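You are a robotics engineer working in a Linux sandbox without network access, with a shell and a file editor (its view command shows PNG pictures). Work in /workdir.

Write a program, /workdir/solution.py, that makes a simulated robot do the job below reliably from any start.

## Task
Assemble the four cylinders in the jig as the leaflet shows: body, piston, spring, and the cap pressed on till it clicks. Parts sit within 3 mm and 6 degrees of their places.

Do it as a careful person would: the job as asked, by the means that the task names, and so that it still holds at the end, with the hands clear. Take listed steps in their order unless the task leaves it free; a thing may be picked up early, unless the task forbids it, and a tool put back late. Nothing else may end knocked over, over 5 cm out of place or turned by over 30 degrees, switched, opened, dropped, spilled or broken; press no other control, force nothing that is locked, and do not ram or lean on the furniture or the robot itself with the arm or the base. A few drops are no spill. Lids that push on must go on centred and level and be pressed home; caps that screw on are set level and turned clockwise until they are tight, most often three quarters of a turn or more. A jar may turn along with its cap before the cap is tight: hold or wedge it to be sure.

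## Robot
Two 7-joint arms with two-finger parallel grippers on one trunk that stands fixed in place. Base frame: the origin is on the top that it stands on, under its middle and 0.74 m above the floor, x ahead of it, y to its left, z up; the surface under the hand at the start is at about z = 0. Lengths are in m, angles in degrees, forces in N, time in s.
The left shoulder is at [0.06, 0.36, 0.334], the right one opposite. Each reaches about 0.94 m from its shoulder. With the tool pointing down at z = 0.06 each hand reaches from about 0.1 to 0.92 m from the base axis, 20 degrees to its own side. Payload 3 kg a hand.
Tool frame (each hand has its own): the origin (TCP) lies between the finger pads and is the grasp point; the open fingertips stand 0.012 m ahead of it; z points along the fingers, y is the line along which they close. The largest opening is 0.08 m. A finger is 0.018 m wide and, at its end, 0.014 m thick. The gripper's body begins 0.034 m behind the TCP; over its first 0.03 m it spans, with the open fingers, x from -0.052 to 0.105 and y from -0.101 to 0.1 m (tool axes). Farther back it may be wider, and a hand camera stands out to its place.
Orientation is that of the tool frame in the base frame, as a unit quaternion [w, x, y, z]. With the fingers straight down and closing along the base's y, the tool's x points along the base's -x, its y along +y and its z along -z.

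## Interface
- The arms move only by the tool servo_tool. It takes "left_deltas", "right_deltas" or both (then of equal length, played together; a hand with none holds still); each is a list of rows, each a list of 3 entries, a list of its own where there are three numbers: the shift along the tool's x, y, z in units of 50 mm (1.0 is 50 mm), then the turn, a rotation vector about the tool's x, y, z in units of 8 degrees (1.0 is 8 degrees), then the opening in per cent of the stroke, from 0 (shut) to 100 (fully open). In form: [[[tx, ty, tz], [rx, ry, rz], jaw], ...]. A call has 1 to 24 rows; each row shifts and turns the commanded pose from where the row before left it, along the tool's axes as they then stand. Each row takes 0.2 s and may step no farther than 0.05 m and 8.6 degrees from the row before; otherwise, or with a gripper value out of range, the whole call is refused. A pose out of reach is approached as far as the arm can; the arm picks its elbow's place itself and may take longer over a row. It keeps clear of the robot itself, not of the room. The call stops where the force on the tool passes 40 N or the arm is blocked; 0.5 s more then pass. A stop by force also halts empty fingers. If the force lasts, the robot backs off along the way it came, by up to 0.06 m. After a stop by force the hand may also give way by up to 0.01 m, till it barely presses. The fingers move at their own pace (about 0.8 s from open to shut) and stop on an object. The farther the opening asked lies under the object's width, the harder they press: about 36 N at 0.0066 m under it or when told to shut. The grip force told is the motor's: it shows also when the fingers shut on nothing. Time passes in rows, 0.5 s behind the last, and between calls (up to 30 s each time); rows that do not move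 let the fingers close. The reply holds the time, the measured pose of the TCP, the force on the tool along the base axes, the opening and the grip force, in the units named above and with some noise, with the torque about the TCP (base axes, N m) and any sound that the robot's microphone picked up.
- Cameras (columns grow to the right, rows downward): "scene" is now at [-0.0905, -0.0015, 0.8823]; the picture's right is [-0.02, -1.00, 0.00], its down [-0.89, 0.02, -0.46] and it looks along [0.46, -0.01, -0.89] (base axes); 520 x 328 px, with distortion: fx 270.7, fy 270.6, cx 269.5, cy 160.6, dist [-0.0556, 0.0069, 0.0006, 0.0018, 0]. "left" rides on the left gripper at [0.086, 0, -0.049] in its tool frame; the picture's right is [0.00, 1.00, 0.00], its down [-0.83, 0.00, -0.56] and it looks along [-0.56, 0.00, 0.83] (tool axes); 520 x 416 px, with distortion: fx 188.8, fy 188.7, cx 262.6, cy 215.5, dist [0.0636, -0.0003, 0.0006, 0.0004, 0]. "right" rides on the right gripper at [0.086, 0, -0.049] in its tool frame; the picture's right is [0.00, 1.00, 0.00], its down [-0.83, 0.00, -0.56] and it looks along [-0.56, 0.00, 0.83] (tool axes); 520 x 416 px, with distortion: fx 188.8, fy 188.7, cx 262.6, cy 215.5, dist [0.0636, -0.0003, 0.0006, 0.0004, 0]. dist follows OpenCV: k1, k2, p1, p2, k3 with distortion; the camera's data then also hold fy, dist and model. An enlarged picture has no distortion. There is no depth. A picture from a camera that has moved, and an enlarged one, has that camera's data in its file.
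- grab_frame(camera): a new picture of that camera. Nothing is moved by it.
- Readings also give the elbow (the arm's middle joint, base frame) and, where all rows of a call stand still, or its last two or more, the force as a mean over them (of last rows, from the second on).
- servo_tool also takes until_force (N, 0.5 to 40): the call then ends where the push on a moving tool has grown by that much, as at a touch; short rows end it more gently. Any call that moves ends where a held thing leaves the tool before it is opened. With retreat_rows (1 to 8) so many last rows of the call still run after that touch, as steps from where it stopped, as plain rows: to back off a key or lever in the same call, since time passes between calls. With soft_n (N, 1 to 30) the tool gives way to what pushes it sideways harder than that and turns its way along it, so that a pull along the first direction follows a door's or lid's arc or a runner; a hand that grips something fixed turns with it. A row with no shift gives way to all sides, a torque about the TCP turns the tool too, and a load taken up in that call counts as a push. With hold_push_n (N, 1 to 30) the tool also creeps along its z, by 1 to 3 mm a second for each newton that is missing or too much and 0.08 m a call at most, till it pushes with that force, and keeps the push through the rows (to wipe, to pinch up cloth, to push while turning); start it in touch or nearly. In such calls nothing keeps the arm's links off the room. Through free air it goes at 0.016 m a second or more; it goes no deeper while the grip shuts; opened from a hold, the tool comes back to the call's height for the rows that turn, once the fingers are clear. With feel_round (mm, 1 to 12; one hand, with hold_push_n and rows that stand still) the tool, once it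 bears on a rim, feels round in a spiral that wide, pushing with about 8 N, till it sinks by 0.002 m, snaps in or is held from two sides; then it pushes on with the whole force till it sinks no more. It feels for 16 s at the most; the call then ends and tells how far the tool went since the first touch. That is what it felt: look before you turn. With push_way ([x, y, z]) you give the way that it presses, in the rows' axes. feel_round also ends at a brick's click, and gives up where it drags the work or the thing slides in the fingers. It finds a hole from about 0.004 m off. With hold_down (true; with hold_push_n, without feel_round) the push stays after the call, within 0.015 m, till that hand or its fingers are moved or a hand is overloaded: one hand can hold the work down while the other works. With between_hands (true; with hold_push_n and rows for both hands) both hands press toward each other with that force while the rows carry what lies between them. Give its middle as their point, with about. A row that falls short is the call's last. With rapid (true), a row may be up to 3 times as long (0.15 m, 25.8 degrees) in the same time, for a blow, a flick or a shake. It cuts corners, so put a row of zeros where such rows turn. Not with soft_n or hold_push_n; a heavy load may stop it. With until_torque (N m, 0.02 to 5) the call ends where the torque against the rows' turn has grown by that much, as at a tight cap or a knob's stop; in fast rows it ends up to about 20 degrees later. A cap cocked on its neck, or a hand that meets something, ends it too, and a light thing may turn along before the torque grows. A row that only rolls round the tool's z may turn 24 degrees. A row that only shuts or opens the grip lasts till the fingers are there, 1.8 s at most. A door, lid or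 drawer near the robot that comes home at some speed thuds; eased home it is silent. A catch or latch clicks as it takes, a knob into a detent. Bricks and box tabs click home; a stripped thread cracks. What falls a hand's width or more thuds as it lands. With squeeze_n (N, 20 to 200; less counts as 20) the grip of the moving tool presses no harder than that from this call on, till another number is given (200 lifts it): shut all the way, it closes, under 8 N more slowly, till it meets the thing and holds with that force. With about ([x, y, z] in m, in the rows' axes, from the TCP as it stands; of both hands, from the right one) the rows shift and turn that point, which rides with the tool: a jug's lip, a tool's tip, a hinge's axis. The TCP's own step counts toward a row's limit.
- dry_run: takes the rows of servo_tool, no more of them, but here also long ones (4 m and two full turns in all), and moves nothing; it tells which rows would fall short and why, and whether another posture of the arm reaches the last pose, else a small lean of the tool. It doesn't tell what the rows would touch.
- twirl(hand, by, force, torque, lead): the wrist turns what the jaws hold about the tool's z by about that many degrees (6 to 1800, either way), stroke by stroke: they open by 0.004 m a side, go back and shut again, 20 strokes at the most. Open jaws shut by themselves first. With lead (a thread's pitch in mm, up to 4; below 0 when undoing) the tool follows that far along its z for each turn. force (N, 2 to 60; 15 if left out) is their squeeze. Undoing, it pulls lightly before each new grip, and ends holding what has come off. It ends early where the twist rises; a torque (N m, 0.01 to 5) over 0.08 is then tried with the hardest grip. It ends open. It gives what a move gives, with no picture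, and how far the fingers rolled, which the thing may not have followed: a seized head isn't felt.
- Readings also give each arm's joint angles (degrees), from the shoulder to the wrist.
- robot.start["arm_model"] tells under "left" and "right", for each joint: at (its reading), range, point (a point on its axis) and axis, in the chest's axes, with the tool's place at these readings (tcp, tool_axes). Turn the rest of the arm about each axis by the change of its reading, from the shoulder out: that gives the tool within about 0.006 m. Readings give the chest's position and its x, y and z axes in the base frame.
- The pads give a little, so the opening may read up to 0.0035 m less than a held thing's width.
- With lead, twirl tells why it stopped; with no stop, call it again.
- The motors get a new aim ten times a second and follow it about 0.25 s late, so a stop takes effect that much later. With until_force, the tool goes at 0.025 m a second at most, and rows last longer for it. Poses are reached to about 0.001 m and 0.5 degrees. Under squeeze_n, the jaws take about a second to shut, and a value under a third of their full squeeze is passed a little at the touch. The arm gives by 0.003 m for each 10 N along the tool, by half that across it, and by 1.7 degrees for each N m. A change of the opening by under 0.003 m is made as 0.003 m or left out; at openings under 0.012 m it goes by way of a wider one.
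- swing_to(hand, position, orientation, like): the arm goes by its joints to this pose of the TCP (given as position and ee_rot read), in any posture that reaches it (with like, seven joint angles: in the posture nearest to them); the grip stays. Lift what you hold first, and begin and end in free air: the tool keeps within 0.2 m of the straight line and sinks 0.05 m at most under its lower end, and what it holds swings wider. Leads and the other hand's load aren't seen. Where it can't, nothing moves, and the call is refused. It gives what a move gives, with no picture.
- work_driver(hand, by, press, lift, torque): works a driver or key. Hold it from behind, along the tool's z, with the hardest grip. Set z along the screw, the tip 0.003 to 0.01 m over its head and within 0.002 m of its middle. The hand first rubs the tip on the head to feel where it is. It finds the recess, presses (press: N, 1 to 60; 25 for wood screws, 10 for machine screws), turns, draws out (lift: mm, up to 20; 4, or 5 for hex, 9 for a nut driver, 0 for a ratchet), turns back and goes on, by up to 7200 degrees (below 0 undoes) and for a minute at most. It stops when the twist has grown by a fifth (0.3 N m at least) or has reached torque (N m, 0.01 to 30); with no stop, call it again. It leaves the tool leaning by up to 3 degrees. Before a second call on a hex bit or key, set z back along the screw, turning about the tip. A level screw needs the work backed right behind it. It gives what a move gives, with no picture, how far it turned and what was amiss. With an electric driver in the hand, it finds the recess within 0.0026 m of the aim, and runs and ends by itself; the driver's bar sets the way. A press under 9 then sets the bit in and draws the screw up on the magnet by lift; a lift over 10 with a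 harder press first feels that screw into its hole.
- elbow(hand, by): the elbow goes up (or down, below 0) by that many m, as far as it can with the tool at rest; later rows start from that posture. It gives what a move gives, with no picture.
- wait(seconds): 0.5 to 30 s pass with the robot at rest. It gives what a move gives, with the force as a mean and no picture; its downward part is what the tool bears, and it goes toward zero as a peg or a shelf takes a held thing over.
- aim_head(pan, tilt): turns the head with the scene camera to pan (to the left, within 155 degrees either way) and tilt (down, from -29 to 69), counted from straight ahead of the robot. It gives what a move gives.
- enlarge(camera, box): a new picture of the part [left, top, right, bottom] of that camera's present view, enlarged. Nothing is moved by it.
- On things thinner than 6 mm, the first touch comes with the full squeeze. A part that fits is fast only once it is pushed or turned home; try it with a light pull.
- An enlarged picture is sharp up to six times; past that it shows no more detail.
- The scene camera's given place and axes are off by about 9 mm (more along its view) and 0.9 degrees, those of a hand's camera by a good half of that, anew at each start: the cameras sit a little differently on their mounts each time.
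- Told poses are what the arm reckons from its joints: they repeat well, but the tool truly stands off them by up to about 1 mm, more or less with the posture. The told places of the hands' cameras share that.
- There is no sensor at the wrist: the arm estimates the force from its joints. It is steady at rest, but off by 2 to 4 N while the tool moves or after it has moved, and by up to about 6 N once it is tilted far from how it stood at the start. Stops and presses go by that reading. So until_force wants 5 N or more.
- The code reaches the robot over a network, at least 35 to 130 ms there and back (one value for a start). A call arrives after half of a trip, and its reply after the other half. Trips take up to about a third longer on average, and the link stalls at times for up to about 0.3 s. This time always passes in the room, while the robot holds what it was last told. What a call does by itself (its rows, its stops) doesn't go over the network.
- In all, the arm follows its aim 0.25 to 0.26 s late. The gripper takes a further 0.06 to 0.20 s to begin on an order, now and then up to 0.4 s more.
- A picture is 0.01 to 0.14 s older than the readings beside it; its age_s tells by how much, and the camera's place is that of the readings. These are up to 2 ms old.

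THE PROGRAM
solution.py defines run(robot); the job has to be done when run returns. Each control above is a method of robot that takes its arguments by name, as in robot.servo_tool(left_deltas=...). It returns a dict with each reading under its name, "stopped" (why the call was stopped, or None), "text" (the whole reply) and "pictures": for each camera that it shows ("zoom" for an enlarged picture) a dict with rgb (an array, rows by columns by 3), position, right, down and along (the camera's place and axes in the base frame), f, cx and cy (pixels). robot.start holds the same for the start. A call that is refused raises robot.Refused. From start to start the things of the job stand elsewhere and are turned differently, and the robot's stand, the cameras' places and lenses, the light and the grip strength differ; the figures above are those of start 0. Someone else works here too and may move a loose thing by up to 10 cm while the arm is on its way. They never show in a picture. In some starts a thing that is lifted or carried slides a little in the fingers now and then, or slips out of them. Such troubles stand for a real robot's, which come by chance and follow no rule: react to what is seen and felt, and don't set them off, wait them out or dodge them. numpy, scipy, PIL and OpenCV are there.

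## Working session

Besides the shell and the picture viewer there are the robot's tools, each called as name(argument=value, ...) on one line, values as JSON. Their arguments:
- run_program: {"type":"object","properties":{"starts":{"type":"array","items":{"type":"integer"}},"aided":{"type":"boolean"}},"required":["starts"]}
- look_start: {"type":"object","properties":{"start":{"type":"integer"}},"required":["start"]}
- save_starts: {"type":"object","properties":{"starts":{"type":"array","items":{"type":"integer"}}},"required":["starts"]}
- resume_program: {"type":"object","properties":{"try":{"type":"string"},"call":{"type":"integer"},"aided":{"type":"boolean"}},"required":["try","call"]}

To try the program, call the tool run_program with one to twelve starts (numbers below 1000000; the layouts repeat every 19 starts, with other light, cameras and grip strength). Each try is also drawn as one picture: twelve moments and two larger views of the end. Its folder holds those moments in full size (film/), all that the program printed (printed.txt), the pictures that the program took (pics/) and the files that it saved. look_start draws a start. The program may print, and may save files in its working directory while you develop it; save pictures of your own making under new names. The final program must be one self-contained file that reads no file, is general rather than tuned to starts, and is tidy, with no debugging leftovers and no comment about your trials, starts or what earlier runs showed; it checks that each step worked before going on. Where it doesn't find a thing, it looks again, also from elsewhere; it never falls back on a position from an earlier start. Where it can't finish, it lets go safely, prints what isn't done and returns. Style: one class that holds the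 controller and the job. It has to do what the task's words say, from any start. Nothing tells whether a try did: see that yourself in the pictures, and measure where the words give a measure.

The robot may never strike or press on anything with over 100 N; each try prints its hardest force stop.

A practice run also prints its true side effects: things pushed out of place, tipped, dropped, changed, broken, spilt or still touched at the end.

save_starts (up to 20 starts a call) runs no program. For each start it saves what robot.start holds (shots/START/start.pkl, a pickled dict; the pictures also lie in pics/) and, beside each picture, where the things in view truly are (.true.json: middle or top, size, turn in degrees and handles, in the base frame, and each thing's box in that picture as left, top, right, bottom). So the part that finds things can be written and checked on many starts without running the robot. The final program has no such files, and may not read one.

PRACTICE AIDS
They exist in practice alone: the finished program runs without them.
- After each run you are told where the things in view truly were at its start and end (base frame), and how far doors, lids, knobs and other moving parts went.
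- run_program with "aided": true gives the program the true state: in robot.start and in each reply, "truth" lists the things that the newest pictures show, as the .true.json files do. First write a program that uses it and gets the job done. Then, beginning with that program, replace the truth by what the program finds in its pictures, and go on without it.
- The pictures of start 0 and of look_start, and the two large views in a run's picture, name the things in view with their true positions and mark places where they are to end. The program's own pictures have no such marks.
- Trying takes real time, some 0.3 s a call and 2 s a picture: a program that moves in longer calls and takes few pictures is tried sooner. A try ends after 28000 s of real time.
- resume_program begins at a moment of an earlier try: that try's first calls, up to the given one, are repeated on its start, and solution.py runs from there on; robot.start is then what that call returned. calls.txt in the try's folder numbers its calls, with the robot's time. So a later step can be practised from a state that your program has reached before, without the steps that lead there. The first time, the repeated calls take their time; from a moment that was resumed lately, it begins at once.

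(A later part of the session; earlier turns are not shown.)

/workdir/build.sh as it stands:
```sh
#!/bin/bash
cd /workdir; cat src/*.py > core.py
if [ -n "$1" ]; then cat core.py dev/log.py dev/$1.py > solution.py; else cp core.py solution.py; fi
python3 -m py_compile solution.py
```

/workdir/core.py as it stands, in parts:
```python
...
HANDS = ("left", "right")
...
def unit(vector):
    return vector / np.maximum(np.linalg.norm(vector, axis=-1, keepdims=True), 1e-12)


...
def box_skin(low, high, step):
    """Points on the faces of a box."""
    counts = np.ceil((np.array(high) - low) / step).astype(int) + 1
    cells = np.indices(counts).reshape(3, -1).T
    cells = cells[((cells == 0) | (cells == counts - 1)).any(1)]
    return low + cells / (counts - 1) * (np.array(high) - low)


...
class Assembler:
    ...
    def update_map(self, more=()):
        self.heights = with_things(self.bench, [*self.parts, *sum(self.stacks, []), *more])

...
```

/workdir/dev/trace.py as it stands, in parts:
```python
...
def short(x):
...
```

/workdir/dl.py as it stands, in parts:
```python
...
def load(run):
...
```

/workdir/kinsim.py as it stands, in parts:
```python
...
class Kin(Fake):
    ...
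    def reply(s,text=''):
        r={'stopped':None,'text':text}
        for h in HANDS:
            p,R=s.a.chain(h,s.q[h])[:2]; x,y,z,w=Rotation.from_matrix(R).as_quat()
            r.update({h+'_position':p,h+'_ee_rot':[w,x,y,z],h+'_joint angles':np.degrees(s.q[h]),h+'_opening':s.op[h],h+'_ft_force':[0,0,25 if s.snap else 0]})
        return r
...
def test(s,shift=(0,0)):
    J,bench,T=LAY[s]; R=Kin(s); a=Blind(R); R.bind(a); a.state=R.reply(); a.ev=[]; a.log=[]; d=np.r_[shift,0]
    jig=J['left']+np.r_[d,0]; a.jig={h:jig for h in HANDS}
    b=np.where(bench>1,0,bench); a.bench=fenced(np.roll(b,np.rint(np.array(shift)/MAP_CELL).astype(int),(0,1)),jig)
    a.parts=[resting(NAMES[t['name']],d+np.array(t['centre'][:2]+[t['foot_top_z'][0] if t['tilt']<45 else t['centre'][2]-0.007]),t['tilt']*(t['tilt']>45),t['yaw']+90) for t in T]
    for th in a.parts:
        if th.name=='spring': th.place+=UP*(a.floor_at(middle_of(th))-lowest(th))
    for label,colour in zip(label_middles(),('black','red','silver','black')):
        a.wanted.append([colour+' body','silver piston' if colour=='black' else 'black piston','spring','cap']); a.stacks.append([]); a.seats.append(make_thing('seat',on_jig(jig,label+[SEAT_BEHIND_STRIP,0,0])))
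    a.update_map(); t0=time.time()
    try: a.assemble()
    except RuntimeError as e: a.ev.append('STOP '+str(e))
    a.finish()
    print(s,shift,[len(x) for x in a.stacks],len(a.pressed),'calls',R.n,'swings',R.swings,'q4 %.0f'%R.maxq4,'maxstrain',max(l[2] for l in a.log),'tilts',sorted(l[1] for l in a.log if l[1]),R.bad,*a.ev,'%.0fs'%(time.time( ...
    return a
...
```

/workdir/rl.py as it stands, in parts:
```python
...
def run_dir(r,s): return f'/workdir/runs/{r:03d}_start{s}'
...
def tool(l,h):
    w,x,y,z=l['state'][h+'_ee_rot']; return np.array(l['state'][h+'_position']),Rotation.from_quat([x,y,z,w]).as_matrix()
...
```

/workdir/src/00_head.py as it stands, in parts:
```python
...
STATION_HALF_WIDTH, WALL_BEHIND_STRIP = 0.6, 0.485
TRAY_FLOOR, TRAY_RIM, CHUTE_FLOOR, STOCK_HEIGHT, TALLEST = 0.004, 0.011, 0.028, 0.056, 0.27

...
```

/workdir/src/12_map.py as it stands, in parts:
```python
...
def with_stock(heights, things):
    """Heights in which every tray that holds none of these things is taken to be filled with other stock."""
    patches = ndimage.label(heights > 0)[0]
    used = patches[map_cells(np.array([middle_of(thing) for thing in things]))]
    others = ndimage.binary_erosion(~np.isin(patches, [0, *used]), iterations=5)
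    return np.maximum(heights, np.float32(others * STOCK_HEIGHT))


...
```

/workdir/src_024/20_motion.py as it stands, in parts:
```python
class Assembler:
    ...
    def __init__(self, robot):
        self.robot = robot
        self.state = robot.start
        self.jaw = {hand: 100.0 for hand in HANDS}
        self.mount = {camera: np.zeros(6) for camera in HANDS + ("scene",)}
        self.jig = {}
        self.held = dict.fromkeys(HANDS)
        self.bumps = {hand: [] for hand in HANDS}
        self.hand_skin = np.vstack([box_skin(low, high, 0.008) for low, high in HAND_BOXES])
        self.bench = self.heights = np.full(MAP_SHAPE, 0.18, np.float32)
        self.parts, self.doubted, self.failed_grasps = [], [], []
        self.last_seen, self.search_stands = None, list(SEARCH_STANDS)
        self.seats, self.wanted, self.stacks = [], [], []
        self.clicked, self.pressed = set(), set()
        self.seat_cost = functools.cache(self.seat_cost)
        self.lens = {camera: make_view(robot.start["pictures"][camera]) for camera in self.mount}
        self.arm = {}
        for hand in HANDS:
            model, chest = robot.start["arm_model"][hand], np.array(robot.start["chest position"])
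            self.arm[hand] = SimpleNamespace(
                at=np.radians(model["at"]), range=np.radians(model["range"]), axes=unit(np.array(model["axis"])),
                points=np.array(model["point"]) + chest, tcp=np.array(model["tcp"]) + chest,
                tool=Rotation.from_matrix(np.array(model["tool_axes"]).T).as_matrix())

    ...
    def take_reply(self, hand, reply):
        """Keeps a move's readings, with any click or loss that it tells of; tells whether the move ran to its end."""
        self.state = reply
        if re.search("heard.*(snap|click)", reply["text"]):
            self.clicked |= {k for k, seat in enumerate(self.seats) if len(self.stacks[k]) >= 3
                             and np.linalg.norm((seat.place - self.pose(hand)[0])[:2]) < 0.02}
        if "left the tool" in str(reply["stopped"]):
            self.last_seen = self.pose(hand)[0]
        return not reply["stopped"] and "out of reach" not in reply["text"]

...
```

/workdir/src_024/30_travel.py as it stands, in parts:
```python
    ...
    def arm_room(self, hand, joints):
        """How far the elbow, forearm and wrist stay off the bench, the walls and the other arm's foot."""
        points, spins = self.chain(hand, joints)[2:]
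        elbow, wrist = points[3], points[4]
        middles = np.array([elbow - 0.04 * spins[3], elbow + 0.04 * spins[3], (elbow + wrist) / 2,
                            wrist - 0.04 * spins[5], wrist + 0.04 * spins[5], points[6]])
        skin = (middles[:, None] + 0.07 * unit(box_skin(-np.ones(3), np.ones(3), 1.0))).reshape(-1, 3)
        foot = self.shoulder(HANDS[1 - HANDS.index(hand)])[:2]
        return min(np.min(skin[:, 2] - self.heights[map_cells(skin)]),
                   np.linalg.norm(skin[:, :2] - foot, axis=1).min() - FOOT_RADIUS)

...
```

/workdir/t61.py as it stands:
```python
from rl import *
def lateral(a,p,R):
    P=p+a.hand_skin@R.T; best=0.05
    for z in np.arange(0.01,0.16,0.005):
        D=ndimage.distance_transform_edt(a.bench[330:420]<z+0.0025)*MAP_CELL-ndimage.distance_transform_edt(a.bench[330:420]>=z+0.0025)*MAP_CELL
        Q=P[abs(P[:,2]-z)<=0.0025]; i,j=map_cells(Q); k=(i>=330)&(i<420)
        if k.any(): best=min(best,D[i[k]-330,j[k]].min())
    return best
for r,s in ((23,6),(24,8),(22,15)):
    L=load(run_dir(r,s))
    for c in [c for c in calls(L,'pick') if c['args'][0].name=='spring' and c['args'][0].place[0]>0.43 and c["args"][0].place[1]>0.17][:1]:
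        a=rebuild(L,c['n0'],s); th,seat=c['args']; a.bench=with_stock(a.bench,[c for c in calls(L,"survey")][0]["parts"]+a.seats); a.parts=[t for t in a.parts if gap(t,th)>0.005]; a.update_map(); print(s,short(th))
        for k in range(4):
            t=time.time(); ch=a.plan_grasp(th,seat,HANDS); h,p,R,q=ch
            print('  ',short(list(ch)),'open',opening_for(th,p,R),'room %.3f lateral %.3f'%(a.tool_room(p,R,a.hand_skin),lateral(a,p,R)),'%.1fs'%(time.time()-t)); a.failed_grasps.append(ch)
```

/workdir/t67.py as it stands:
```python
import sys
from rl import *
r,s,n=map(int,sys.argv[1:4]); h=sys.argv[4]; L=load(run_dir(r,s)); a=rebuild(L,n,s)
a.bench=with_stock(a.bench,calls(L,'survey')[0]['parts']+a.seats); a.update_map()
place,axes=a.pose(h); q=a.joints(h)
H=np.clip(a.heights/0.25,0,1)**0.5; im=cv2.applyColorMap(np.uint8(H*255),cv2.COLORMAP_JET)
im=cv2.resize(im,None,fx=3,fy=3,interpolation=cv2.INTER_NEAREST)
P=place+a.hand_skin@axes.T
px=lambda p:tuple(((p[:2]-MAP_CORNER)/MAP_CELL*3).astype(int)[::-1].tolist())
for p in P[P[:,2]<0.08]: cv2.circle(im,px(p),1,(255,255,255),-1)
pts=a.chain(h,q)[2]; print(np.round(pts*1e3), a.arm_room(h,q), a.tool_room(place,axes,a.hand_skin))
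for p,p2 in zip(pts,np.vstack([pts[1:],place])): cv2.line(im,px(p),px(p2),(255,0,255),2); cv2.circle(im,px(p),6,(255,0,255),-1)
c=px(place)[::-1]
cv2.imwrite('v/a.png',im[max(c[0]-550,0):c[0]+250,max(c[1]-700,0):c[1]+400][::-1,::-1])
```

View /workdir/runs/024_start6/film/08_512s.png

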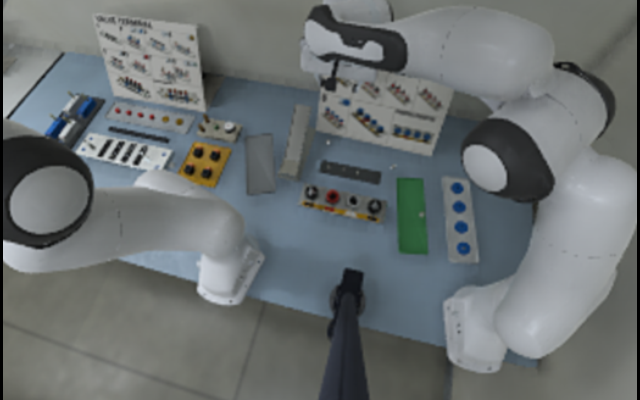

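```bash
cd /workdir; python3 - <<'E'
def sub(f,a,b):
    s=open(f).read(); assert s.count(a)==1,(f,a,s.count(a)); open(f,'w').write(s.replace(a,b))
sub('src/30_travel.py','''        middles = np.array([elbow - 0.04 * spins[3], elbow + 0.04 * spins[3], (elbow + wrist) / 2,
                            wrist - 0.04 * spins[5], wrist + 0.04 * spins[5], points[6]])
        skin = (middles[:, None] + 0.07 * unit(box_skin(-np.ones(3), np.ones(3), 1.0))).reshape(-1, 3)
''','''        middles = np.array([elbow - 0.05 * spins[3], elbow + 0.05 * spins[3], (elbow + wrist) / 2,
                            wrist - 0.08 * spins[5], wrist, wrist + 0.08 * spins[5], points[6]])
        skin = (middles[:, None] + self.link_skin).reshape(-1, 3)
''')
sub('src/20_motion.py','''        self.bench = self.heights =''','''        self.link_skin = 0.07 * unit(box_skin(-np.ones(3), np.ones(3), 0.4))
        self.bench = self.heights =''')
sub('src/12_map.py','''    others = ndimage.binary_erosion(~np.isin(patches, [0, *used]), iterations=5)
    return np.maximum(heights, np.float32(others * STOCK_HEIGHT))
''','''    others = np.float32(~np.isin(patches, [0, *used]))
    wide = cv2.dilate(cv2.erode(others, np.ones((25, 25))), np.ones((15, 15)))
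    return np.max([heights, others * HOLDER_HEIGHT, wide * STOCK_HEIGHT], 0)
''')
sub('src/12_map.py','''"""Heights in which every tray that holds none of these things is taken to be filled with other stock."""''','''"""Heights in which a tray that holds none of these things counts as a holder, and a wide one as full of other stock."""''')
sub('src/00_head.py','TRAY_FLOOR, TRAY_RIM, CHUTE_FLOOR, STOCK_HEIGHT, TALLEST = 0.004, 0.011, 0.028, 0.056, 0.27','TRAY_FLOOR, TRAY_RIM, CHUTE_FLOOR = 0.004, 0.011, 0.028\nHOLDER_HEIGHT, STOCK_HEIGHT, TALLEST = 0.018, 0.056, 0.27')
sub('kinsim.py','''    a.update_map(); t0''','''    a.bench=with_stock(a.bench,a.parts+a.seats); a.update_map(); t0''')
E
./build.sh trace; python3 t67.py 24 6 326 right | tail -1; python3 t61.py; (python3 kinsim.py 0,0 0 1 2 3 4 5 6 7 8 9 > k1.txt 2>&1 &  python3 kinsim.py 0,0 10 11 12 13 14 15 16 17 18 > k2.txt 2>&1; wait); cut -c1-330 k1.txt k2.txt
```

```text
 [ 449.  130.  108.]] -0.0066645813068635235 0.0216624381707287
6 <spring [515.8, 183.9, 0.0] ax[0.0, 0.0, 1.0]>
   [right, [510.4, 179.4, 16.4], R(yaw -140 tilt 42), q[41, 52, 6, 91, -129, 8, -51]] open 0.027 room -0.006 lateral -0.005 1.6s
   [left, [500.9, 188.9, 16.4], R(yaw -135 tilt 42), q[43, 30, -14, 135, -83, 34, -25]] open 0.055 room 0.000 lateral 0.003 0.9s
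   [right, [515.8, 183.9, 19.9], R(yaw 30 tilt -20), q[54, 50, -5, 99, -17, 13, 37]] open 0.027 room -0.025 lateral -0.025 1.0s
   [left, [510.4, 179.4, 16.4], R(yaw -140 tilt 42), q[61, 35, -32, 134, -81, 23, -27]] open 0.027 room -0.006 lateral -0.005 1.0s
8 <spring [485.3, 268.1, 0.0] ax[0.0, 0.0, 1.0]>
   [left, [505.9, 285.5, 16.4], R(yaw 115 tilt 42), q[-3, 27, 5, 140, 101, 35, 20]] open 0.079 room -0.003 lateral -0.003 1.7s
   [left, [485.3, 275.1, 16.4], R(yaw 90 tilt 42), q[-1, 27, 2, 138, 75, 43, 21]] open 0.027 room 0.002 lateral 0.015 1.0s
   [left, [459.3, 275.1, 16.4], R(yaw 90 tilt 42), q[3, 25, -2, 142, 78, 44, 18]] open 0.079 room 0.002 lateral 0.015 1.0s
   [left, [507.3, 283.6, 16.4], R(yaw 110 tilt 42), q[4, 27, -2, 139, 96, 39, 21]] open 0.079 room -0.003 lateral 0.003 1.0s
15 <spring [435.9, 208.7, 0.0] ax[0.0, 0.0, 1.0]>
   [right, [435.9, 208.7, 15.9], R(yaw 75 tilt -20), q[52, 47, 6, 106, 16, 8, -35]] open 0.027 room 0.006 lateral 0.016 1.7s
   [left, [435.9, 208.7, 15.4], R(yaw -90 tilt 15), q[25, 23, -3, 146, -37, 21, -32]] open 0.027 room 0.018 lateral 0.022 0.9s
   [right, [435.9, 208.7, 18.9], R(yaw 90 tilt -10), q[54, 47, 3, 100, 9, 25, -42]] open 0.027 room 0.007 lateral 0.014 1.0s
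   [left, [435.9, 208.7, 16.4], R(yaw -105 tilt 30), q[33, 24, -5, 142, -55, 34, -25]] open 0.027 room 0.009 lateral 0.028 1.0s
0 (0.0, 0.0) [4, 4, 4, 4] 4 calls 302 swings 11 q4 165 maxstrain 0.6 tilts [-20, -20, -10, -10, -10, -10, -10, 15, 15, 15, 15, 15, 15, 15, 15, 15, 15, 30, 30, 42, 42, 42, 42, 46] [] slant0.2:silver body slant0.2:spring down:spring[438.7, -122.3, 0.0] slant0.2:cap 36s
1 (0.0, 0.0) [4, 4, 4, 4] 4 calls 318 swings 17 q4 161 maxstrain 1.9 tilts [-20, -20, -20, -20, -20, -20, -10, -10, 15, 15, 15, 15, 15, 15, 15, 15, 15, 15, 30, 30, 30, 30, 30, 30, 46, 46] [] withdraw down:spring[177.4, 4.5, 0.0] down:spring[527.0, -236.0, 0.0] 41s
2 (0.0, 0.0) [4, 4, 4, 4] 4 calls 323 swings 21 q4 162 maxstrain 0.9 tilts [-20, 15, 15, 15, 15, 30, 30, 30, 30, 30, 30, 30, 30, 30, 30, 30, 30, 42, 42, 42, 42, 42, 42, 42, 42, 46] [] down:spring[522.6, 95.5, 0.0] 42s
3 (0.0, 0.0) [4, 4, 4, 4] 4 calls 299 swings 16 q4 167 maxstrain 1.5 tilts [-20, -20, -20, -20, -10, -10, -10, -10, -10, -10, -10, -10, -10, -10, 15, 15, 15, 15, 30, 30, 30, 30] [] slant0.2:black body withdraw slant0.2:spring slant0.2:cap 42s
4 (0.0, 0.0) [4, 4, 4, 4] 4 calls 288 swings 10 q4 165 maxstrain 1.0 tilts [-20, -20, 15, 15, 15, 15, 15, 15, 30, 30, 42, 42, 42, 42] [] 31s
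5 (0.0, 0.0) [4, 4, 4, 4] 4 calls 324 swings 15 q4 163 maxstrain 1.2 tilts [-22, -20, -20, -20, -10, -10, -10, -10, 15, 15, 15, 15, 15, 15, 30, 30, 42, 46] [] slant0.2:black body down:spring[488.5, -160.0, 0.0] down:spring[417.4, -184.5, 0.0] slant0.2:cap slant0.2:cap 43s
6 (0.0, 0.0) [4, 4, 4, 4] 4 calls 279 swings 7 q4 165 maxstrain 1.3 tilts [-10, -10, 15, 15, 15, 15, 15, 15, 15, 15, 15, 15, 15, 15, 42, 42, 42, 42] [] slant0.2:black body slant0.2:cap 35s
7 (0.0, 0.0) [4, 4, 4, 4] 4 calls 291 swings 12 q4 170 maxstrain 1.3 tilts [-10, -10, -10, -10, -10, -10, 15, 15, 15, 15, 15, 15, 15, 15, 15, 15, 30, 30, 30, 30] [] slant0.2:silver body slant0.2:red body 32s
8 (0.0, 0.0) [4, 4, 4, 4] 4 calls 341 swings 23 q4 166 maxstrain 1.4 tilts [-20, -20, -20, -10, -10, -10, -10, 15, 15, 15, 15, 30, 30, 30, 30, 30, 30, 42, 42, 46] [] slant0.2:silver body slant0.2:black piston slant0.2:spring down:spring[520.0, 313.0, 0.0] down:spring[157.4, 4.5, 0.0] 34s
9 (0.0, 0.0) [4, 4, 4, 4] 4 calls 287 swings 10 q4 161 maxstrain 0.7 tilts [-20, -20, -10, -10, 15, 15, 30, 30, 30, 30, 30, 30, 42, 42, 42, 42, 42, 42] [] slant0.2:black body slant0.2:spring 31s
10 (0.0, 0.0) [4, 4, 4, 4] 4 calls 291 swings 9 q4 165 maxstrain 1.0 tilts [-22, -10, -10, 15, 15, 15, 15, 15, 15, 15, 15, 15, 15, 30, 30, 30, 30, 42, 42, 42] [] down:spring[484.7, -17.3, 0.0] 41s
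11 (0.0, 0.0) [4, 4, 4, 4] 4 calls 291 swings 12 q4 162 maxstrain 0.5 tilts [-20, -20, -10, -10, 15, 15, 15, 15, 15, 15, 30, 30, 30, 30, 42, 42] [] slant0.2:black body 34s
12 (0.0, 0.0) [4, 4, 4, 4] 4 calls 307 swings 20 q4 163 maxstrain 0.8 tilts [-20, -20, -20, -20, -10, -10, -10, -10, -10, -10, 15, 15, 30, 30, 30, 30, 30, 30, 30, 30] [] slant0.2:black piston slant0.2:cap 37s
13 (0.0, 0.0) [4, 4, 4, 4] 4 calls 306 swings 13 q4 166 maxstrain 0.8 tilts [-22, -20, -20, -20, -20, -10, -10, 15, 15, 15, 15, 15, 15, 30, 30, 42, 42, 42, 42, 42, 42, 42] [] slant0.2:red body slant0.4:spring down:spring[176.4, 6.2, 0.0] 42s
14 (0.0, 0.0) [4, 4, 4, 4] 4 calls 281 swings 3 q4 162 maxstrain 0.5 tilts [-10, -10, -10, -10, 15, 15, 15, 15, 15, 15, 42, 42] [] slant0.2:cap slant0.2:cap 29s
15 (0.0, 0.0) [4, 4, 4, 4] 4 calls 287 swings 9 q4 163 maxstrain 0.8 tilts [-22, -20, -20, -20, -20, -10, -10, 15, 15, 15, 15, 15, 15, 30, 30, 30, 30, 30, 30, 42, 42, 42] [] down:spring[508.5, 60.0, 0.0] slant0.2:spring 34s
16 (0.0, 0.0) [4, 4, 4, 4] 4 calls 285 swings 11 q4 160 maxstrain 0.6 tilts [-20, -20, -10, -10, -10, -10, -10, -10, 15, 15, 15, 15, 15, 15, 30, 30] [] slant0.2:red body slant0.2:black body 31s
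17 (0.0, 0.0) [4, 4, 4, 4] 4 calls 286 swings 12 q4 165 maxstrain 0.7 tilts [-20, -20, -20, -20, -10, -10, 15, 15, 15, 15, 15, 15, 30, 30, 30, 30, 30, 30] [] slant0.2:spring 33s
18 (0.0, 0.0) [4, 4, 4, 4] 4 calls 327 swings 22 q4 170 maxstrain 1.6 tilts [-22, -10, -10, -10, -10, -10, -10, -10, -10, 15, 15, 15, 15, 30, 30, 30, 30, 42] [] down:spring[176.4, -6.2, 0.0] slant0.2:cap slant0.2:cap 38s
```

```bash
cd /workdir; python3 - <<'E'
def sub(f,a,b):
    s=open(f).read(); assert s.count(a)==1,(f,a,s.count(a)); open(f,'w').write(s.replace(a,b))
sub('src/20_motion.py','''not reply["stopped"] and "out of reach" not in reply["text"]''','''not reply["stopped"] and not re.search("out of reach|leant", reply["text"])''')
E
./build.sh trace; grep -l -E "left the tool|thud" runs/*/trace.txt runs/*/printed.txt 2>/dev/null | head -20; grep -h -E "left the tool|thud" runs/02[1-4]*/trace.txt | cut -c1-250 | head
```

```text
runs/016_start7/trace.txt
runs/024_start8/trace.txt
runs/015_start0/printed.txt
  #1137 servo_tool t=1441.3 left p=[0.1797, -0.0005, 0.0346] F=[0.6, -1.3, 2.7] op=0.0191/0.0 q=[ 57.  17.   9. 156. -24.   7.  90.] stop=stopped in row 4 (left hand): the held thing left the tool; the comman []
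```

run_program(starts=[21,27,25,24,34,20,29,37], aided=true)

```text
start 21: the program ran to its end; ended at 890 s after 567 calls; force stops 0; side effects: none; picture: runs/025_start21/film.png
truly, at the start (base frame, m): black cylinder body middle [0.368, -0.02, 0.041], turned -90.0 degrees; small silver piston middle [0.428, -0.44, 0.024], turned -89.0 degrees; red cylinder body middle [0.405, 0.117, 0.017], turned -91.0 degrees; large black piston middle [0.308, -0.442, 0.024], turned -89.0 degrees; silver cylinder body middle [0.261, 0.119, 0.017], turned -91.0 degrees; large black piston middle [0.488, -0.44, 0.024], turned -89.0 degrees; return spring middle [0.483, -0.168, 0.007], turned 33.0 degrees; black cylinder body middle [0.333, 0.118, 0.017], turned -91.0 degrees; small silver piston middle [0.368, -0.441, 0.024], turned -89.0 degrees; return spring middle [0.507, -0.661, 0.007], turned 70.0 degrees; blue end cap middle [0.299, -0.568, 0.01], turned -98.0 degrees; blue end cap middle [0.367, -0.577, 0.01], turned -98.0 degrees; blue end cap middle [0.434, -0.586, 0.01], turned -98.0 degrees; leaflet middle [0.648, -0.296, 0.133], turned -91.0 degrees; long green tray middle [0.398, -0.441, 0.005], turned -89.0 degrees; long white tray middle [0.333, -0.573, 0.005], turned -98.0 degrees
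truly, at the end (base frame, m): black cylinder body middle [0.298, -0.119, 0.027], turned -82.0 degrees; small silver piston middle [0.298, -0.322, 0.037], turned -79.0 degrees; return spring middle [0.299, -0.321, 0.029], turned 55.0 degrees; red cylinder body middle [0.298, -0.186, 0.027], turned -120.0 degrees; large black piston middle [0.298, -0.186, 0.037], turned -44.0 degrees; silver cylinder body middle [0.298, -0.254, 0.027], turned -104.0 degrees; large black piston middle [0.298, -0.254, 0.037], turned 16.0 degrees; return spring middle [0.298, -0.186, 0.029], turned 18.0 degrees; black cylinder body middle [0.298, -0.322, 0.027], turned -62.0 degrees; small silver piston middle [0.298, -0.119, 0.037], turned -20.0 degrees; blue end cap middle [0.298, -0.119, 0.042], turned -7.0 degrees; blue end cap middle [0.298, -0.186, 0.043], turned -37.0 degrees; blue end cap middle [0.298, -0.254, 0.043], turned -37.0 degrees; blue end cap middle [0.299, -0.322, 0.043], turned -67.0 degrees
stacks [4, 4, 4, 4] pressed [0, 1, 2, 3] calls 567 pics 144 time 890.0 bumps 0 insert@122 search_near@124 put_down@379

start 27: the program ran to its end; ended at 922 s after 615 calls; force stops 0; side effects: none; picture: runs/025_start27/film.png
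truly, at the start (base frame, m): black cylinder body middle [0.368, 0.23, 0.041], turned -90.0 degrees; small silver piston middle [0.426, -0.205, 0.024], turned -94.0 degrees; red cylinder body middle [0.431, 0.362, 0.017], turned -95.0 degrees; large black piston middle [0.307, -0.196, 0.024], turned -94.0 degrees; return spring middle [0.486, 0.268, 0.011], turned 65.0 degrees; silver cylinder body middle [0.287, 0.375, 0.017], turned -95.0 degrees; large black piston middle [0.486, -0.21, 0.024], turned -94.0 degrees; return spring middle [0.418, 0.146, 0.007], turned -122.0 degrees; black cylinder body middle [0.359, 0.369, 0.017], turned -95.0 degrees; small silver piston middle [0.367, -0.201, 0.024], turned -94.0 degrees; blue end cap middle [0.271, -0.335, 0.01], turned -101.0 degrees; blue end cap middle [0.338, -0.348, 0.01], turned -101.0 degrees; blue end cap middle [0.405, -0.361, 0.01], turned -101.0 degrees; blue end cap middle [0.471, -0.374, 0.01], turned -101.0 degrees; pressure gauge middle [0.473, 0.487, 0.027], turned -90.0 degrees; leaflet middle [0.642, -0.03, 0.133], turned -90.0 degrees
truly, at the end (base frame, m): black cylinder body middle [0.298, 0.132, 0.027], turned -76.0 degrees; small silver piston middle [0.298, -0.072, 0.037], turned -94.0 degrees; red cylinder body middle [0.298, 0.064, 0.027], turned -80.0 degrees; return spring middle [0.297, -0.004, 0.029], turned -66.0 degrees; silver cylinder body middle [0.298, -0.004, 0.027], turned -63.0 degrees; return spring middle [0.298, 0.133, 0.029], turned -140.0 degrees; black cylinder body middle [0.298, -0.072, 0.027], turned -107.0 degrees; small silver piston middle [0.298, 0.133, 0.037], turned -50.0 degrees; blue end cap middle [0.298, 0.132, 0.042], turned -117.0 degrees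; blue end cap middle [0.298, 0.064, 0.043], turned -11.0 degrees; blue end cap middle [0.298, -0.004, 0.043], turned -86.0 degrees; blue end cap middle [0.298, -0.072, 0.043], turned -117.0 degrees
stacks [4, 4, 4, 4] pressed [0, 1, 2, 3] calls 615 pics 185 time 921.6 bumps 0 search_all@257 insert@379 search_near@382 put_down@419 put_down@453

start 25: the program ran to its end; ended at 812 s after 516 calls; force stops 0; side effects: none; picture: runs/025_start25/film.png
truly, at the start (base frame, m): black cylinder body middle [0.375, 0.281, 0.041], turned -85.0 degrees; small silver piston middle [0.339, -0.136, 0.024], turned -80.0 degrees; return spring middle [0.313, -0.173, 0.011], turned -156.0 degrees; red cylinder body middle [0.443, 0.42, 0.017], turned -68.0 degrees; large black piston middle [0.221, -0.157, 0.024], turned -80.0 degrees; return spring middle [0.515, 0.184, 0.007], turned -172.0 degrees; silver cylinder body middle [0.31, 0.367, 0.017], turned -68.0 degrees; large black piston middle [0.398, -0.126, 0.024], turned -80.0 degrees; return spring middle [0.467, -0.059, 0.007], turned -96.0 degrees; black cylinder body middle [0.377, 0.393, 0.017], turned -68.0 degrees; small silver piston middle [0.28, -0.146, 0.024], turned -80.0 degrees; return spring middle [0.369, 0.03, 0.007], turned 33.0 degrees; blue end cap middle [0.232, -0.309, 0.01], turned -81.0 degrees; blue end cap middle [0.299, -0.298, 0.01], turned -81.0 degrees; blue end cap middle [0.367, -0.287, 0.01], turned -81.0 degrees; blue end cap middle [0.434, -0.276, 0.01], turned -81.0 degrees
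truly, at the end (base frame, m): black cylinder body middle [0.298, 0.182, 0.027], turned -84.0 degrees; return spring middle [0.298, -0.023, 0.029], turned -154.0 degrees; red cylinder body middle [0.297, 0.114, 0.027], turned -143.0 degrees; return spring middle [0.297, 0.114, 0.029], turned -151.0 degrees; silver cylinder body middle [0.298, 0.046, 0.027], turned -47.0 degrees; return spring middle [0.299, 0.046, 0.029], turned -112.0 degrees; black cylinder body middle [0.299, -0.022, 0.027], turned 22.0 degrees; small silver piston middle [0.298, -0.023, 0.037], turned -64.0 degrees; return spring middle [0.299, 0.182, 0.029], turned 64.0 degrees; blue end cap middle [0.299, -0.022, 0.043], turned -65.0 degrees; blue end cap middle [0.297, 0.114, 0.042], turned -111.0 degrees; blue end cap middle [0.298, 0.182, 0.042], turned 135.0 degrees; blue end cap middle [0.298, 0.046, 0.043], turned -20.0 degrees
stacks [4, 4, 4, 4] pressed [0, 1, 2, 3] calls 516 pics 130 time 812.4 bumps 0 withdraw@381

start 24: the program ran to its end; ended at 946 s after 581 calls; force stops 0; side effects: none; picture: runs/025_start24/film.png
truly, at the start (base frame, m): black cylinder body middle [0.388, 0.181, 0.043], turned 93.0 degrees; small silver piston middle [0.404, -0.262, 0.024], turned -90.0 degrees; red cylinder body middle [0.469, 0.305, 0.017], turned -80.0 degrees; large black piston middle [0.284, -0.261, 0.024], turned -90.0 degrees; return spring middle [0.484, -0.006, 0.007], turned 131.0 degrees; silver cylinder body middle [0.327, 0.28, 0.017], turned -80.0 degrees; large black piston middle [0.464, -0.262, 0.024], turned -90.0 degrees; return spring middle [0.575, -0.365, 0.007], turned 88.0 degrees; black cylinder body middle [0.398, 0.292, 0.017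], turned -80.0 degrees; small silver piston middle [0.344, -0.261, 0.024], turned -90.0 degrees; blue end cap middle [0.316, -0.39, 0.01], turned -89.0 degrees; blue end cap middle [0.384, -0.389, 0.01], turned -89.0 degrees; blue end cap middle [0.452, -0.387, 0.01], turned -89.0 degrees; blue end cap middle [0.52, -0.386, 0.01], turned -89.0 degrees; long grey tray middle [0.398, 0.292, 0.005], turned -80.0 degrees; leaflet middle [0.642, -0.08, 0.133], turned -90.0 degrees
truly, at the end (base frame, m): black cylinder body middle [0.298, 0.082, 0.027], turned 76.0 degrees; small silver piston middle [0.298, -0.122, 0.037], turned -90.0 degrees; return spring middle [0.299, 0.081, 0.029], turned 173.0 degrees; red cylinder body middle [0.298, 0.014, 0.027], turned -20.0 degrees; return spring middle [0.298, 0.014, 0.029], turned 116.0 degrees; silver cylinder body middle [0.299, -0.054, 0.027], turned -154.0 degrees; large black piston middle [0.299, -0.054, 0.037], turned -133.0 degrees; return spring middle [0.297, -0.122, 0.029], turned 1.0 degrees; black cylinder body middle [0.298, -0.122, 0.027], turned -124.0 degrees; blue end cap middle [0.299, 0.082, 0.043], turned -179.0 degrees; blue end cap middle [0.298, 0.014, 0.043], turned -89.0 degrees; blue end cap middle [0.299, -0.054, 0.043], turned -89.0 degrees; blue end cap middle [0.298, -0.122, 0.043], turned -13.0 degrees
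stacks [4, 4, 4, 4] pressed [0, 1, 2, 3] calls 581 pics 146 time 945.8 bumps 0 withdraw@270 put_down@319 search_near@359 search_near@378 search_near@398 withdraw@414 put_down@414

start 34: the program ran to its end; ended at 12 s after 6 calls; force stops 0; side effects: none; picture: runs/025_start34/film.png
truly, at the start (base frame, m): black cylinder body middle [0.368, 0.28, 0.041], turned -90.0 degrees; small silver piston middle [0.385, -0.151, 0.024], turned -90.0 degrees; return spring middle [0.368, 0.073, 0.007], turned -92.0 degrees; red cylinder body middle [0.397, 0.396, 0.017], turned -105.0 degrees; large black piston middle [0.265, -0.151, 0.024], turned -90.0 degrees; return spring middle [0.39, -0.183, 0.011], turned -167.0 degrees; silver cylinder body middle [0.257, 0.433, 0.017], turned -105.0 degrees; large black piston middle [0.445, -0.151, 0.024], turned -90.0 degrees; return spring middle [0.436, 0.209, 0.007], turned 90.0 degrees; black cylinder body middle [0.327, 0.414, 0.017], turned -105.0 degrees; small silver piston middle [0.325, -0.151, 0.024], turned -90.0 degrees; return spring middle [0.46, 0.048, 0.007], turned 86.0 degrees; blue end cap middle [0.253, -0.334, 0.01], turned -71.0 degrees; blue end cap middle [0.318, -0.312, 0.01], turned -71.0 degrees; blue end cap middle [0.382, -0.29, 0.01], turned -71.0 degrees; blue end cap middle [0.446, -0.269, 0.01], turned -71.0 degrees
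truly, at the end (base frame, m): black cylinder body middle [0.368, 0.28, 0.041], turned -90.0 degrees; small silver piston middle [0.385, -0.151, 0.024], turned -90.0 degrees; return spring middle [0.368, 0.073, 0.007], turned -92.0 degrees; red cylinder body middle [0.397, 0.396, 0.017], turned -105.0 degrees; large black piston middle [0.265, -0.151, 0.024], turned -90.0 degrees; silver cylinder body middle [0.257, 0.433, 0.017], turned -105.0 degrees; large black piston middle [0.445, -0.151, 0.024], turned -90.0 degrees; return spring middle [0.436, 0.209, 0.007], turned 90.0 degrees; black cylinder body middle [0.327, 0.414, 0.017], turned -105.0 degrees; small silver piston middle [0.325, -0.151, 0.024], turned -90.0 degrees; return spring middle [0.46, 0.048, 0.007], turned 86.0 degrees; blue end cap middle [0.253, -0.334, 0.01], turned -71.0 degrees; blue end cap middle [0.318, -0.312, 0.01], turned -71.0 degrees; blue end cap middle [0.382, -0.29, 0.01], turned -71.0 degrees; blue end cap middle [0.446, -0.269, 0.01], turned -71.0 degrees
Stopped: the right arm could not be raised out of the way.
 Not done: no cylinder is assembled.
stacks [] pressed [] calls 6 pics 0 time 11.5 bumps 1

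start 20: the program ran to its end; ended at 529 s after 386 calls; force stops 0; side effects: cy spring2 is still touched; picture: runs/025_start20/film.png
truly, at the start (base frame, m): black cylinder body middle [0.368, 0.28, 0.041], turned -90.0 degrees; small silver piston middle [0.357, -0.155, 0.024], turned -89.0 degrees; red cylinder body middle [0.533, 0.422, 0.017], turned -74.0 degrees; large black piston middle [0.237, -0.157, 0.024], turned -89.0 degrees; return spring middle [0.515, 0.034, 0.007], turned 80.0 degrees; silver cylinder body middle [0.394, 0.382, 0.017], turned -74.0 degrees; large black piston middle [0.417, -0.154, 0.024], turned -89.0 degrees; black cylinder body middle [0.463, 0.402, 0.017], turned -74.0 degrees; small silver piston middle [0.297, -0.156, 0.024], turned -89.0 degrees; blue end cap middle [0.184, -0.272, 0.01], turned -92.0 degrees; blue end cap middle [0.252, -0.275, 0.01], turned -92.0 degrees; blue end cap middle [0.319, -0.278, 0.01], turned -92.0 degrees; blue end cap middle [0.387, -0.281, 0.01], turned -92.0 degrees; leaflet middle [0.649, 0.011, 0.133], turned -89.0 degrees; pressure gauge middle [0.473, 0.537, 0.027], turned -90.0 degrees; green air coupling middle [0.473, 0.593, 0.027], turned -90.0 degrees
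truly, at the end (base frame, m): black cylinder body middle [0.298, 0.183, 0.027], turned -60.0 degrees; small silver piston middle [0.298, -0.023, 0.037], turned -44.0 degrees; red cylinder body middle [0.298, 0.114, 0.027], turned -149.0 degrees; large black piston middle [0.298, 0.114, 0.037], turned -74.0 degrees; return spring middle [0.298, 0.114, 0.029], turned -131.0 degrees; silver cylinder body middle [0.298, 0.047, 0.027], turned -119.0 degrees; large black piston middle [0.298, 0.047, 0.037], turned -104.0 degrees; return spring middle [0.218, -0.016, 0.919], turned -167.0 degrees; black cylinder body middle [0.298, -0.022, 0.027], turned -164.0 degrees; small silver piston middle [0.298, 0.183, 0.037], turned -58.0 degrees; blue end cap middle [0.183, -0.273, 0.01], turned -92.0 degrees; blue end cap middle [0.251, -0.275, 0.01], turned -92.0 degrees; blue end cap middle [0.319, -0.278, 0.01], turned -92.0 degrees; blue end cap middle [0.387, -0.28, 0.01], turned -92.0 degrees
Stopped: there is no room to set a spring down.
 While clearing away: there is no room to set a spring down.
 Not done: cylinder 1 from the left lacks cap.
 Not done: cylinder 2 from the left lacks cap.
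 Not done: cylinder 3 from the left lacks spring, cap.
 Not done: cylinder 4 from the left lacks spring, cap.
stacks [3, 3, 2, 2] pressed [] calls 386 pics 102 time 529.2 bumps 0 withdraw@322 withdraw@326 withdraw@334 withdraw@336 withdraw@338 withdraw@340 withdraw@342 withdraw@344 withdraw@346 withdraw@348 withdraw@350 withdraw@352 withdraw@354 withdraw@356 withdraw@358 withdraw@360 withdraw@362 withdraw@364 withdraw@366 withdraw@368 withdraw@370 withdraw@372 withdraw@374 withdraw@376 withdraw@378 withdraw@380 withdraw@382 withdraw@384

start 29: the program ran to its end; ended at 100 s after 90 calls; force stops 0; side effects: none; picture: runs/025_start29/film.png
truly, at the start (base frame, m): black cylinder body middle [0.368, 0.28, 0.041], turned -90.0 degrees; small silver piston middle [0.402, -0.134, 0.024], turned -85.0 degrees; red cylinder body middle [0.404, 0.429, 0.017], turned -84.0 degrees; large black piston middle [0.283, -0.145, 0.024], turned -85.0 degrees; return spring middle [0.417, -0.073, 0.007], turned 0.0 degrees; silver cylinder body middle [0.261, 0.414, 0.017], turned -84.0 degrees; large black piston middle [0.462, -0.129, 0.024], turned -85.0 degrees; return spring middle [0.485, -0.067, 0.007], turned -156.0 degrees; black cylinder body middle [0.332, 0.421, 0.017], turned -84.0 degrees; small silver piston middle [0.343, -0.139, 0.024], turned -85.0 degrees; blue end cap middle [0.22, -0.279, 0.01], turned -110.0 degrees; blue end cap middle [0.284, -0.302, 0.01], turned -110.0 degrees; blue end cap middle [0.348, -0.326, 0.01], turned -110.0 degrees; blue end cap middle [0.412, -0.349, 0.01], turned -110.0 degrees; leaflet middle [0.642, 0.02, 0.133], turned -90.0 degrees; pressure gauge middle [0.473, 0.537, 0.027], turned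 -90.0 degrees
truly, at the end (base frame, m): black cylinder body middle [0.368, 0.28, 0.041], turned -90.0 degrees; small silver piston middle [0.402, -0.134, 0.024], turned -85.0 degrees; return spring middle [0.208, 0.038, 0.007], turned -117.0 degrees; red cylinder body middle [0.404, 0.429, 0.017], turned -84.0 degrees; large black piston middle [0.283, -0.145, 0.024], turned -85.0 degrees; return spring middle [0.417, -0.073, 0.007], turned 0.0 degrees; silver cylinder body middle [0.261, 0.414, 0.017], turned -84.0 degrees; large black piston middle [0.462, -0.129, 0.024], turned -85.0 degrees; return spring middle [0.485, -0.067, 0.007], turned -156.0 degrees; black cylinder body middle [0.332, 0.421, 0.017], turned -84.0 degrees; small silver piston middle [0.343, -0.139, 0.024], turned -85.0 degrees; return spring middle [0.207, -0.036, 0.007], turned -170.0 degrees; blue end cap middle [0.22, -0.279, 0.01], turned -110.0 degrees; blue end cap middle [0.284, -0.302, 0.01], turned -110.0 degrees; blue end cap middle [0.348, -0.326, 0.01], turned -110.0 degrees; blue end cap middle [0.412, -0.349, 0.01], turned -110.0 degrees
Stopped: the views of the label strip do not agree.
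 Not done: no cylinder is assembled.
stacks [] pressed [] calls 90 pics 37 time 100.4 bumps 0 withdraw@68 withdraw@74

start 37: the program ran to its end; ended at 817 s after 511 calls; force stops 0; side effects: none; picture: runs/025_start37/film.png
truly, at the start (base frame, m): black cylinder body middle [0.368, 0.18, 0.041], turned -90.0 degrees; small silver piston middle [0.352, -0.233, 0.024], turned -99.0 degrees; return spring middle [0.502, 0.07, 0.007], turned -101.0 degrees; red cylinder body middle [0.433, 0.293, 0.017], turned -85.0 degrees; large black piston middle [0.233, -0.215, 0.024], turned -99.0 degrees; return spring middle [0.373, 0.257, 0.01], turned -168.0 degrees; silver cylinder body middle [0.29, 0.282, 0.017], turned -85.0 degrees; large black piston middle [0.411, -0.242, 0.024], turned -99.0 degrees; black cylinder body middle [0.362, 0.287, 0.017], turned -85.0 degrees; small silver piston middle [0.292, -0.224, 0.024], turned -99.0 degrees; return spring middle [0.35, -0.124, 0.007], turned -132.0 degrees; blue end cap middle [0.334, -0.387, 0.01], turned -83.0 degrees; blue end cap middle [0.401, -0.379, 0.01], turned -83.0 degrees; blue end cap middle [0.469, -0.371, 0.01], turned -83.0 degrees; blue end cap middle [0.537, -0.363, 0.01], turned -83.0 degrees; leaflet middle [0.642, -0.08, 0.133], turned -90.0 degrees
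truly, at the end (base frame, m): black cylinder body middle [0.298, 0.082, 0.027], turned -137.0 degrees; small silver piston middle [0.298, -0.122, 0.037], turned -113.0 degrees; return spring middle [0.297, -0.054, 0.029], turned -96.0 degrees; red cylinder body middle [0.297, 0.014, 0.027], turned -54.0 degrees; return spring middle [0.297, -0.122, 0.029], turned -159.0 degrees; silver cylinder body middle [0.298, -0.054, 0.027], turned -56.0 degrees; large black piston middle [0.297, -0.054, 0.037], turned -79.0 degrees; return spring middle [0.298, 0.082, 0.029], turned 59.0 degrees; black cylinder body middle [0.298, -0.122, 0.027], turned 154.0 degrees; return spring middle [0.296, 0.013, 0.029], turned -177.0 degrees; blue end cap middle [0.298, 0.082, 0.043], turned -158.0 degrees; blue end cap middle [0.298, 0.014, 0.043], turned -173.0 degrees; blue end cap middle [0.297, -0.054, 0.043], turned -99.0 degrees; blue end cap middle [0.298, -0.122, 0.043], turned 52.0 degrees
stacks [4, 4, 4, 4] pressed [0, 1, 2, 3] calls 511 pics 130 time 817.0 bumps 0 put_down@338
```

```bash
cd /workdir; cut -c1-330 runs/025_start34/trace.txt | head -20; python3 - <<'E'
from rl import *
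for s in (34,29):
  L=load(run_dir(25,s))
  for l in [l for l in L if l.get('reply')][:8]:
    st=l['state']; print(l['n'],l['what'],st['time'],*[f"{h[0]} {np.round(np.array(st[h+'_position'])*1e3)} {short(tool(l,h)[1])} q{np.round(st[h+'_joint angles']).astype(int)}" for h in HANDS],str(st['stopped'])[:60])
E
head -c 1500 runs/025_start34/calls.txt
```

```text
  #2 servo_tool t=5.5 right p=[0.4029, -0.275, 0.5801] F=[-1.2, 0.1, 1.8] op=0.0799/0.0 q=[ 33. -34. -12. 114.  -7.  99.  21.] stop=stopped in row 12 (right hand): the arm was blocked; the commanded pos ['the right forearm leant on something, up to 25 N']
  #3 servo_tool t=7.4 right p=[0.4438, -0.2042, 0.4911] F=[-2.2, -1.5, 0.5] op=0.0799/0.0 q=[ 34. -26.  -9. 122.  -4.  84.  26.] stop=None ['the right forearm leant on something, up to 14 N']
  #1-3 t=7 cpu0.0 travel[right, [355.3, -359.9, 686.5], R(yaw -0 tilt 0), q[0, -32, 0, 95, 0, 117, 0]] -> False
Stopped: the right arm could not be raised out of the way.
Not done: no cylinder is assembled.
1 servo_tool 2.6 l [355. 360. 686.] R(yaw 0 tilt -0) q[-11 -32   6  95   3 117  -4] r [532. -48. 295.] R(yaw 0 tilt -0) q[ 40   5  -7 118   1  57  33] None
2 servo_tool 5.5 l [355. 360. 686.] R(yaw 0 tilt -0) q[-11 -32   6  95   3 117  -4] r [ 403. -275.  580.] R(yaw 0 tilt -0) q[ 33 -34 -12 114  -7  99  21] stopped in row 12 (right hand): the arm was blocked; the com
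3 servo_tool 7.4 l [355. 360. 686.] R(yaw 0 tilt -0) q[-11 -32   6  95   3 117  -4] r [ 444. -204.  491.] R(yaw 0 tilt -0) q[ 34 -26  -9 122  -4  84  26] None
4 servo_tool 8.4 l [355. 360. 686.] R(yaw 0 tilt -0) q[-11 -32   6  95   3 117  -4] r [ 444. -206.  492.] R(yaw 0 tilt -0) q[ 34 -27  -9 122  -4  84  26] None
5 swing_to 10.2 l [355. 360. 686.] R(yaw 0 tilt 0) q[-11 -32   6  95   3 117  -4] r [ 380. -360.  687.] R(yaw -0 tilt -0) q[  0 -28   0  92   0 116   0] None
6 servo_tool 11.5 l [355. 360. 686.] R(yaw 0 tilt 0) q[-11 -32   6  95   3 117  -4] r [ 355. -360.  686.] R(yaw 0 tilt 0) q[  0 -32   0  95   0 117   0] None
1 servo_tool 2.8 l [355. 360. 687.] R(yaw 0 tilt -0) q[-14 -33   7  95   4 117  -6] r [557.  28. 282.] R(yaw 0 tilt 0) q[ 34  17   5 104  -2  60  39] None
2 servo_tool 6.3 l [355. 360. 687.] R(yaw 0 tilt -0) q[-14 -33   7  95   4 117  -6] r [ 354. -360.  686.] R(yaw -0 tilt 0) q[ 23 -34 -12  95  -7 118  10] None
4 servo_tool 7.2 l [355. 360. 687.] R(yaw 0 tilt -0) q[-14 -33   7  95   4 117  -6] r [ 356. -360.  687.] R(yaw 0 tilt 0) q[ 23 -33 -11  94  -7 118   9] None
5 servo_tool 12.2 l [373.  69. 146.] R(yaw -43 tilt 49) q[ 14  30  31 113 -10  91  10] r [ 356. -360.  687.] R(yaw 0 tilt 0) q[ 23 -33 -11  94  -7 118   9] None
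7 servo_tool 13.3 l [373.  69. 149.] R(yaw -43 tilt 49) q[ 14  29  31 113 -10  92  10] r [ 356. -360.  687.] R(yaw 0 tilt 0) q[ 23 -33 -11  94  -7 118   9] None
8 swing_to 15.2 l [292. -49. 174.] R(yaw -61 tilt 20) q[ 56  11   5 127  -1  62   1] r [ 356. -360.  687.] R(yaw 0 tilt 0) q[ 23 -33 -11  94  -7 118   9] None
9 servo_tool 16.4 l [292. -49. 174.] R(yaw -60 tilt 20) q[ 56  11   5 128  -1  62   1] r [ 356. -360.  687.] R(yaw 0 tilt 0) q[ 23 -33 -11  94  -7 118   9] None
11 servo_tool 18.8 l [303.  42. 154.] R(yaw 8 tilt -0) q[ 50  -6   2 156   0  29  60] r [ 356. -360.  687.] R(yaw 0 tilt 0) q[ 23 -33 -11  94  -7 118   9] None
1 2.6 s servo_tool
2 5.5 s servo_tool
3 7.4 s servo_tool
4 8.4 s servo_tool
5 10.2 s swing_to
6 11.5 s servo_tool
```

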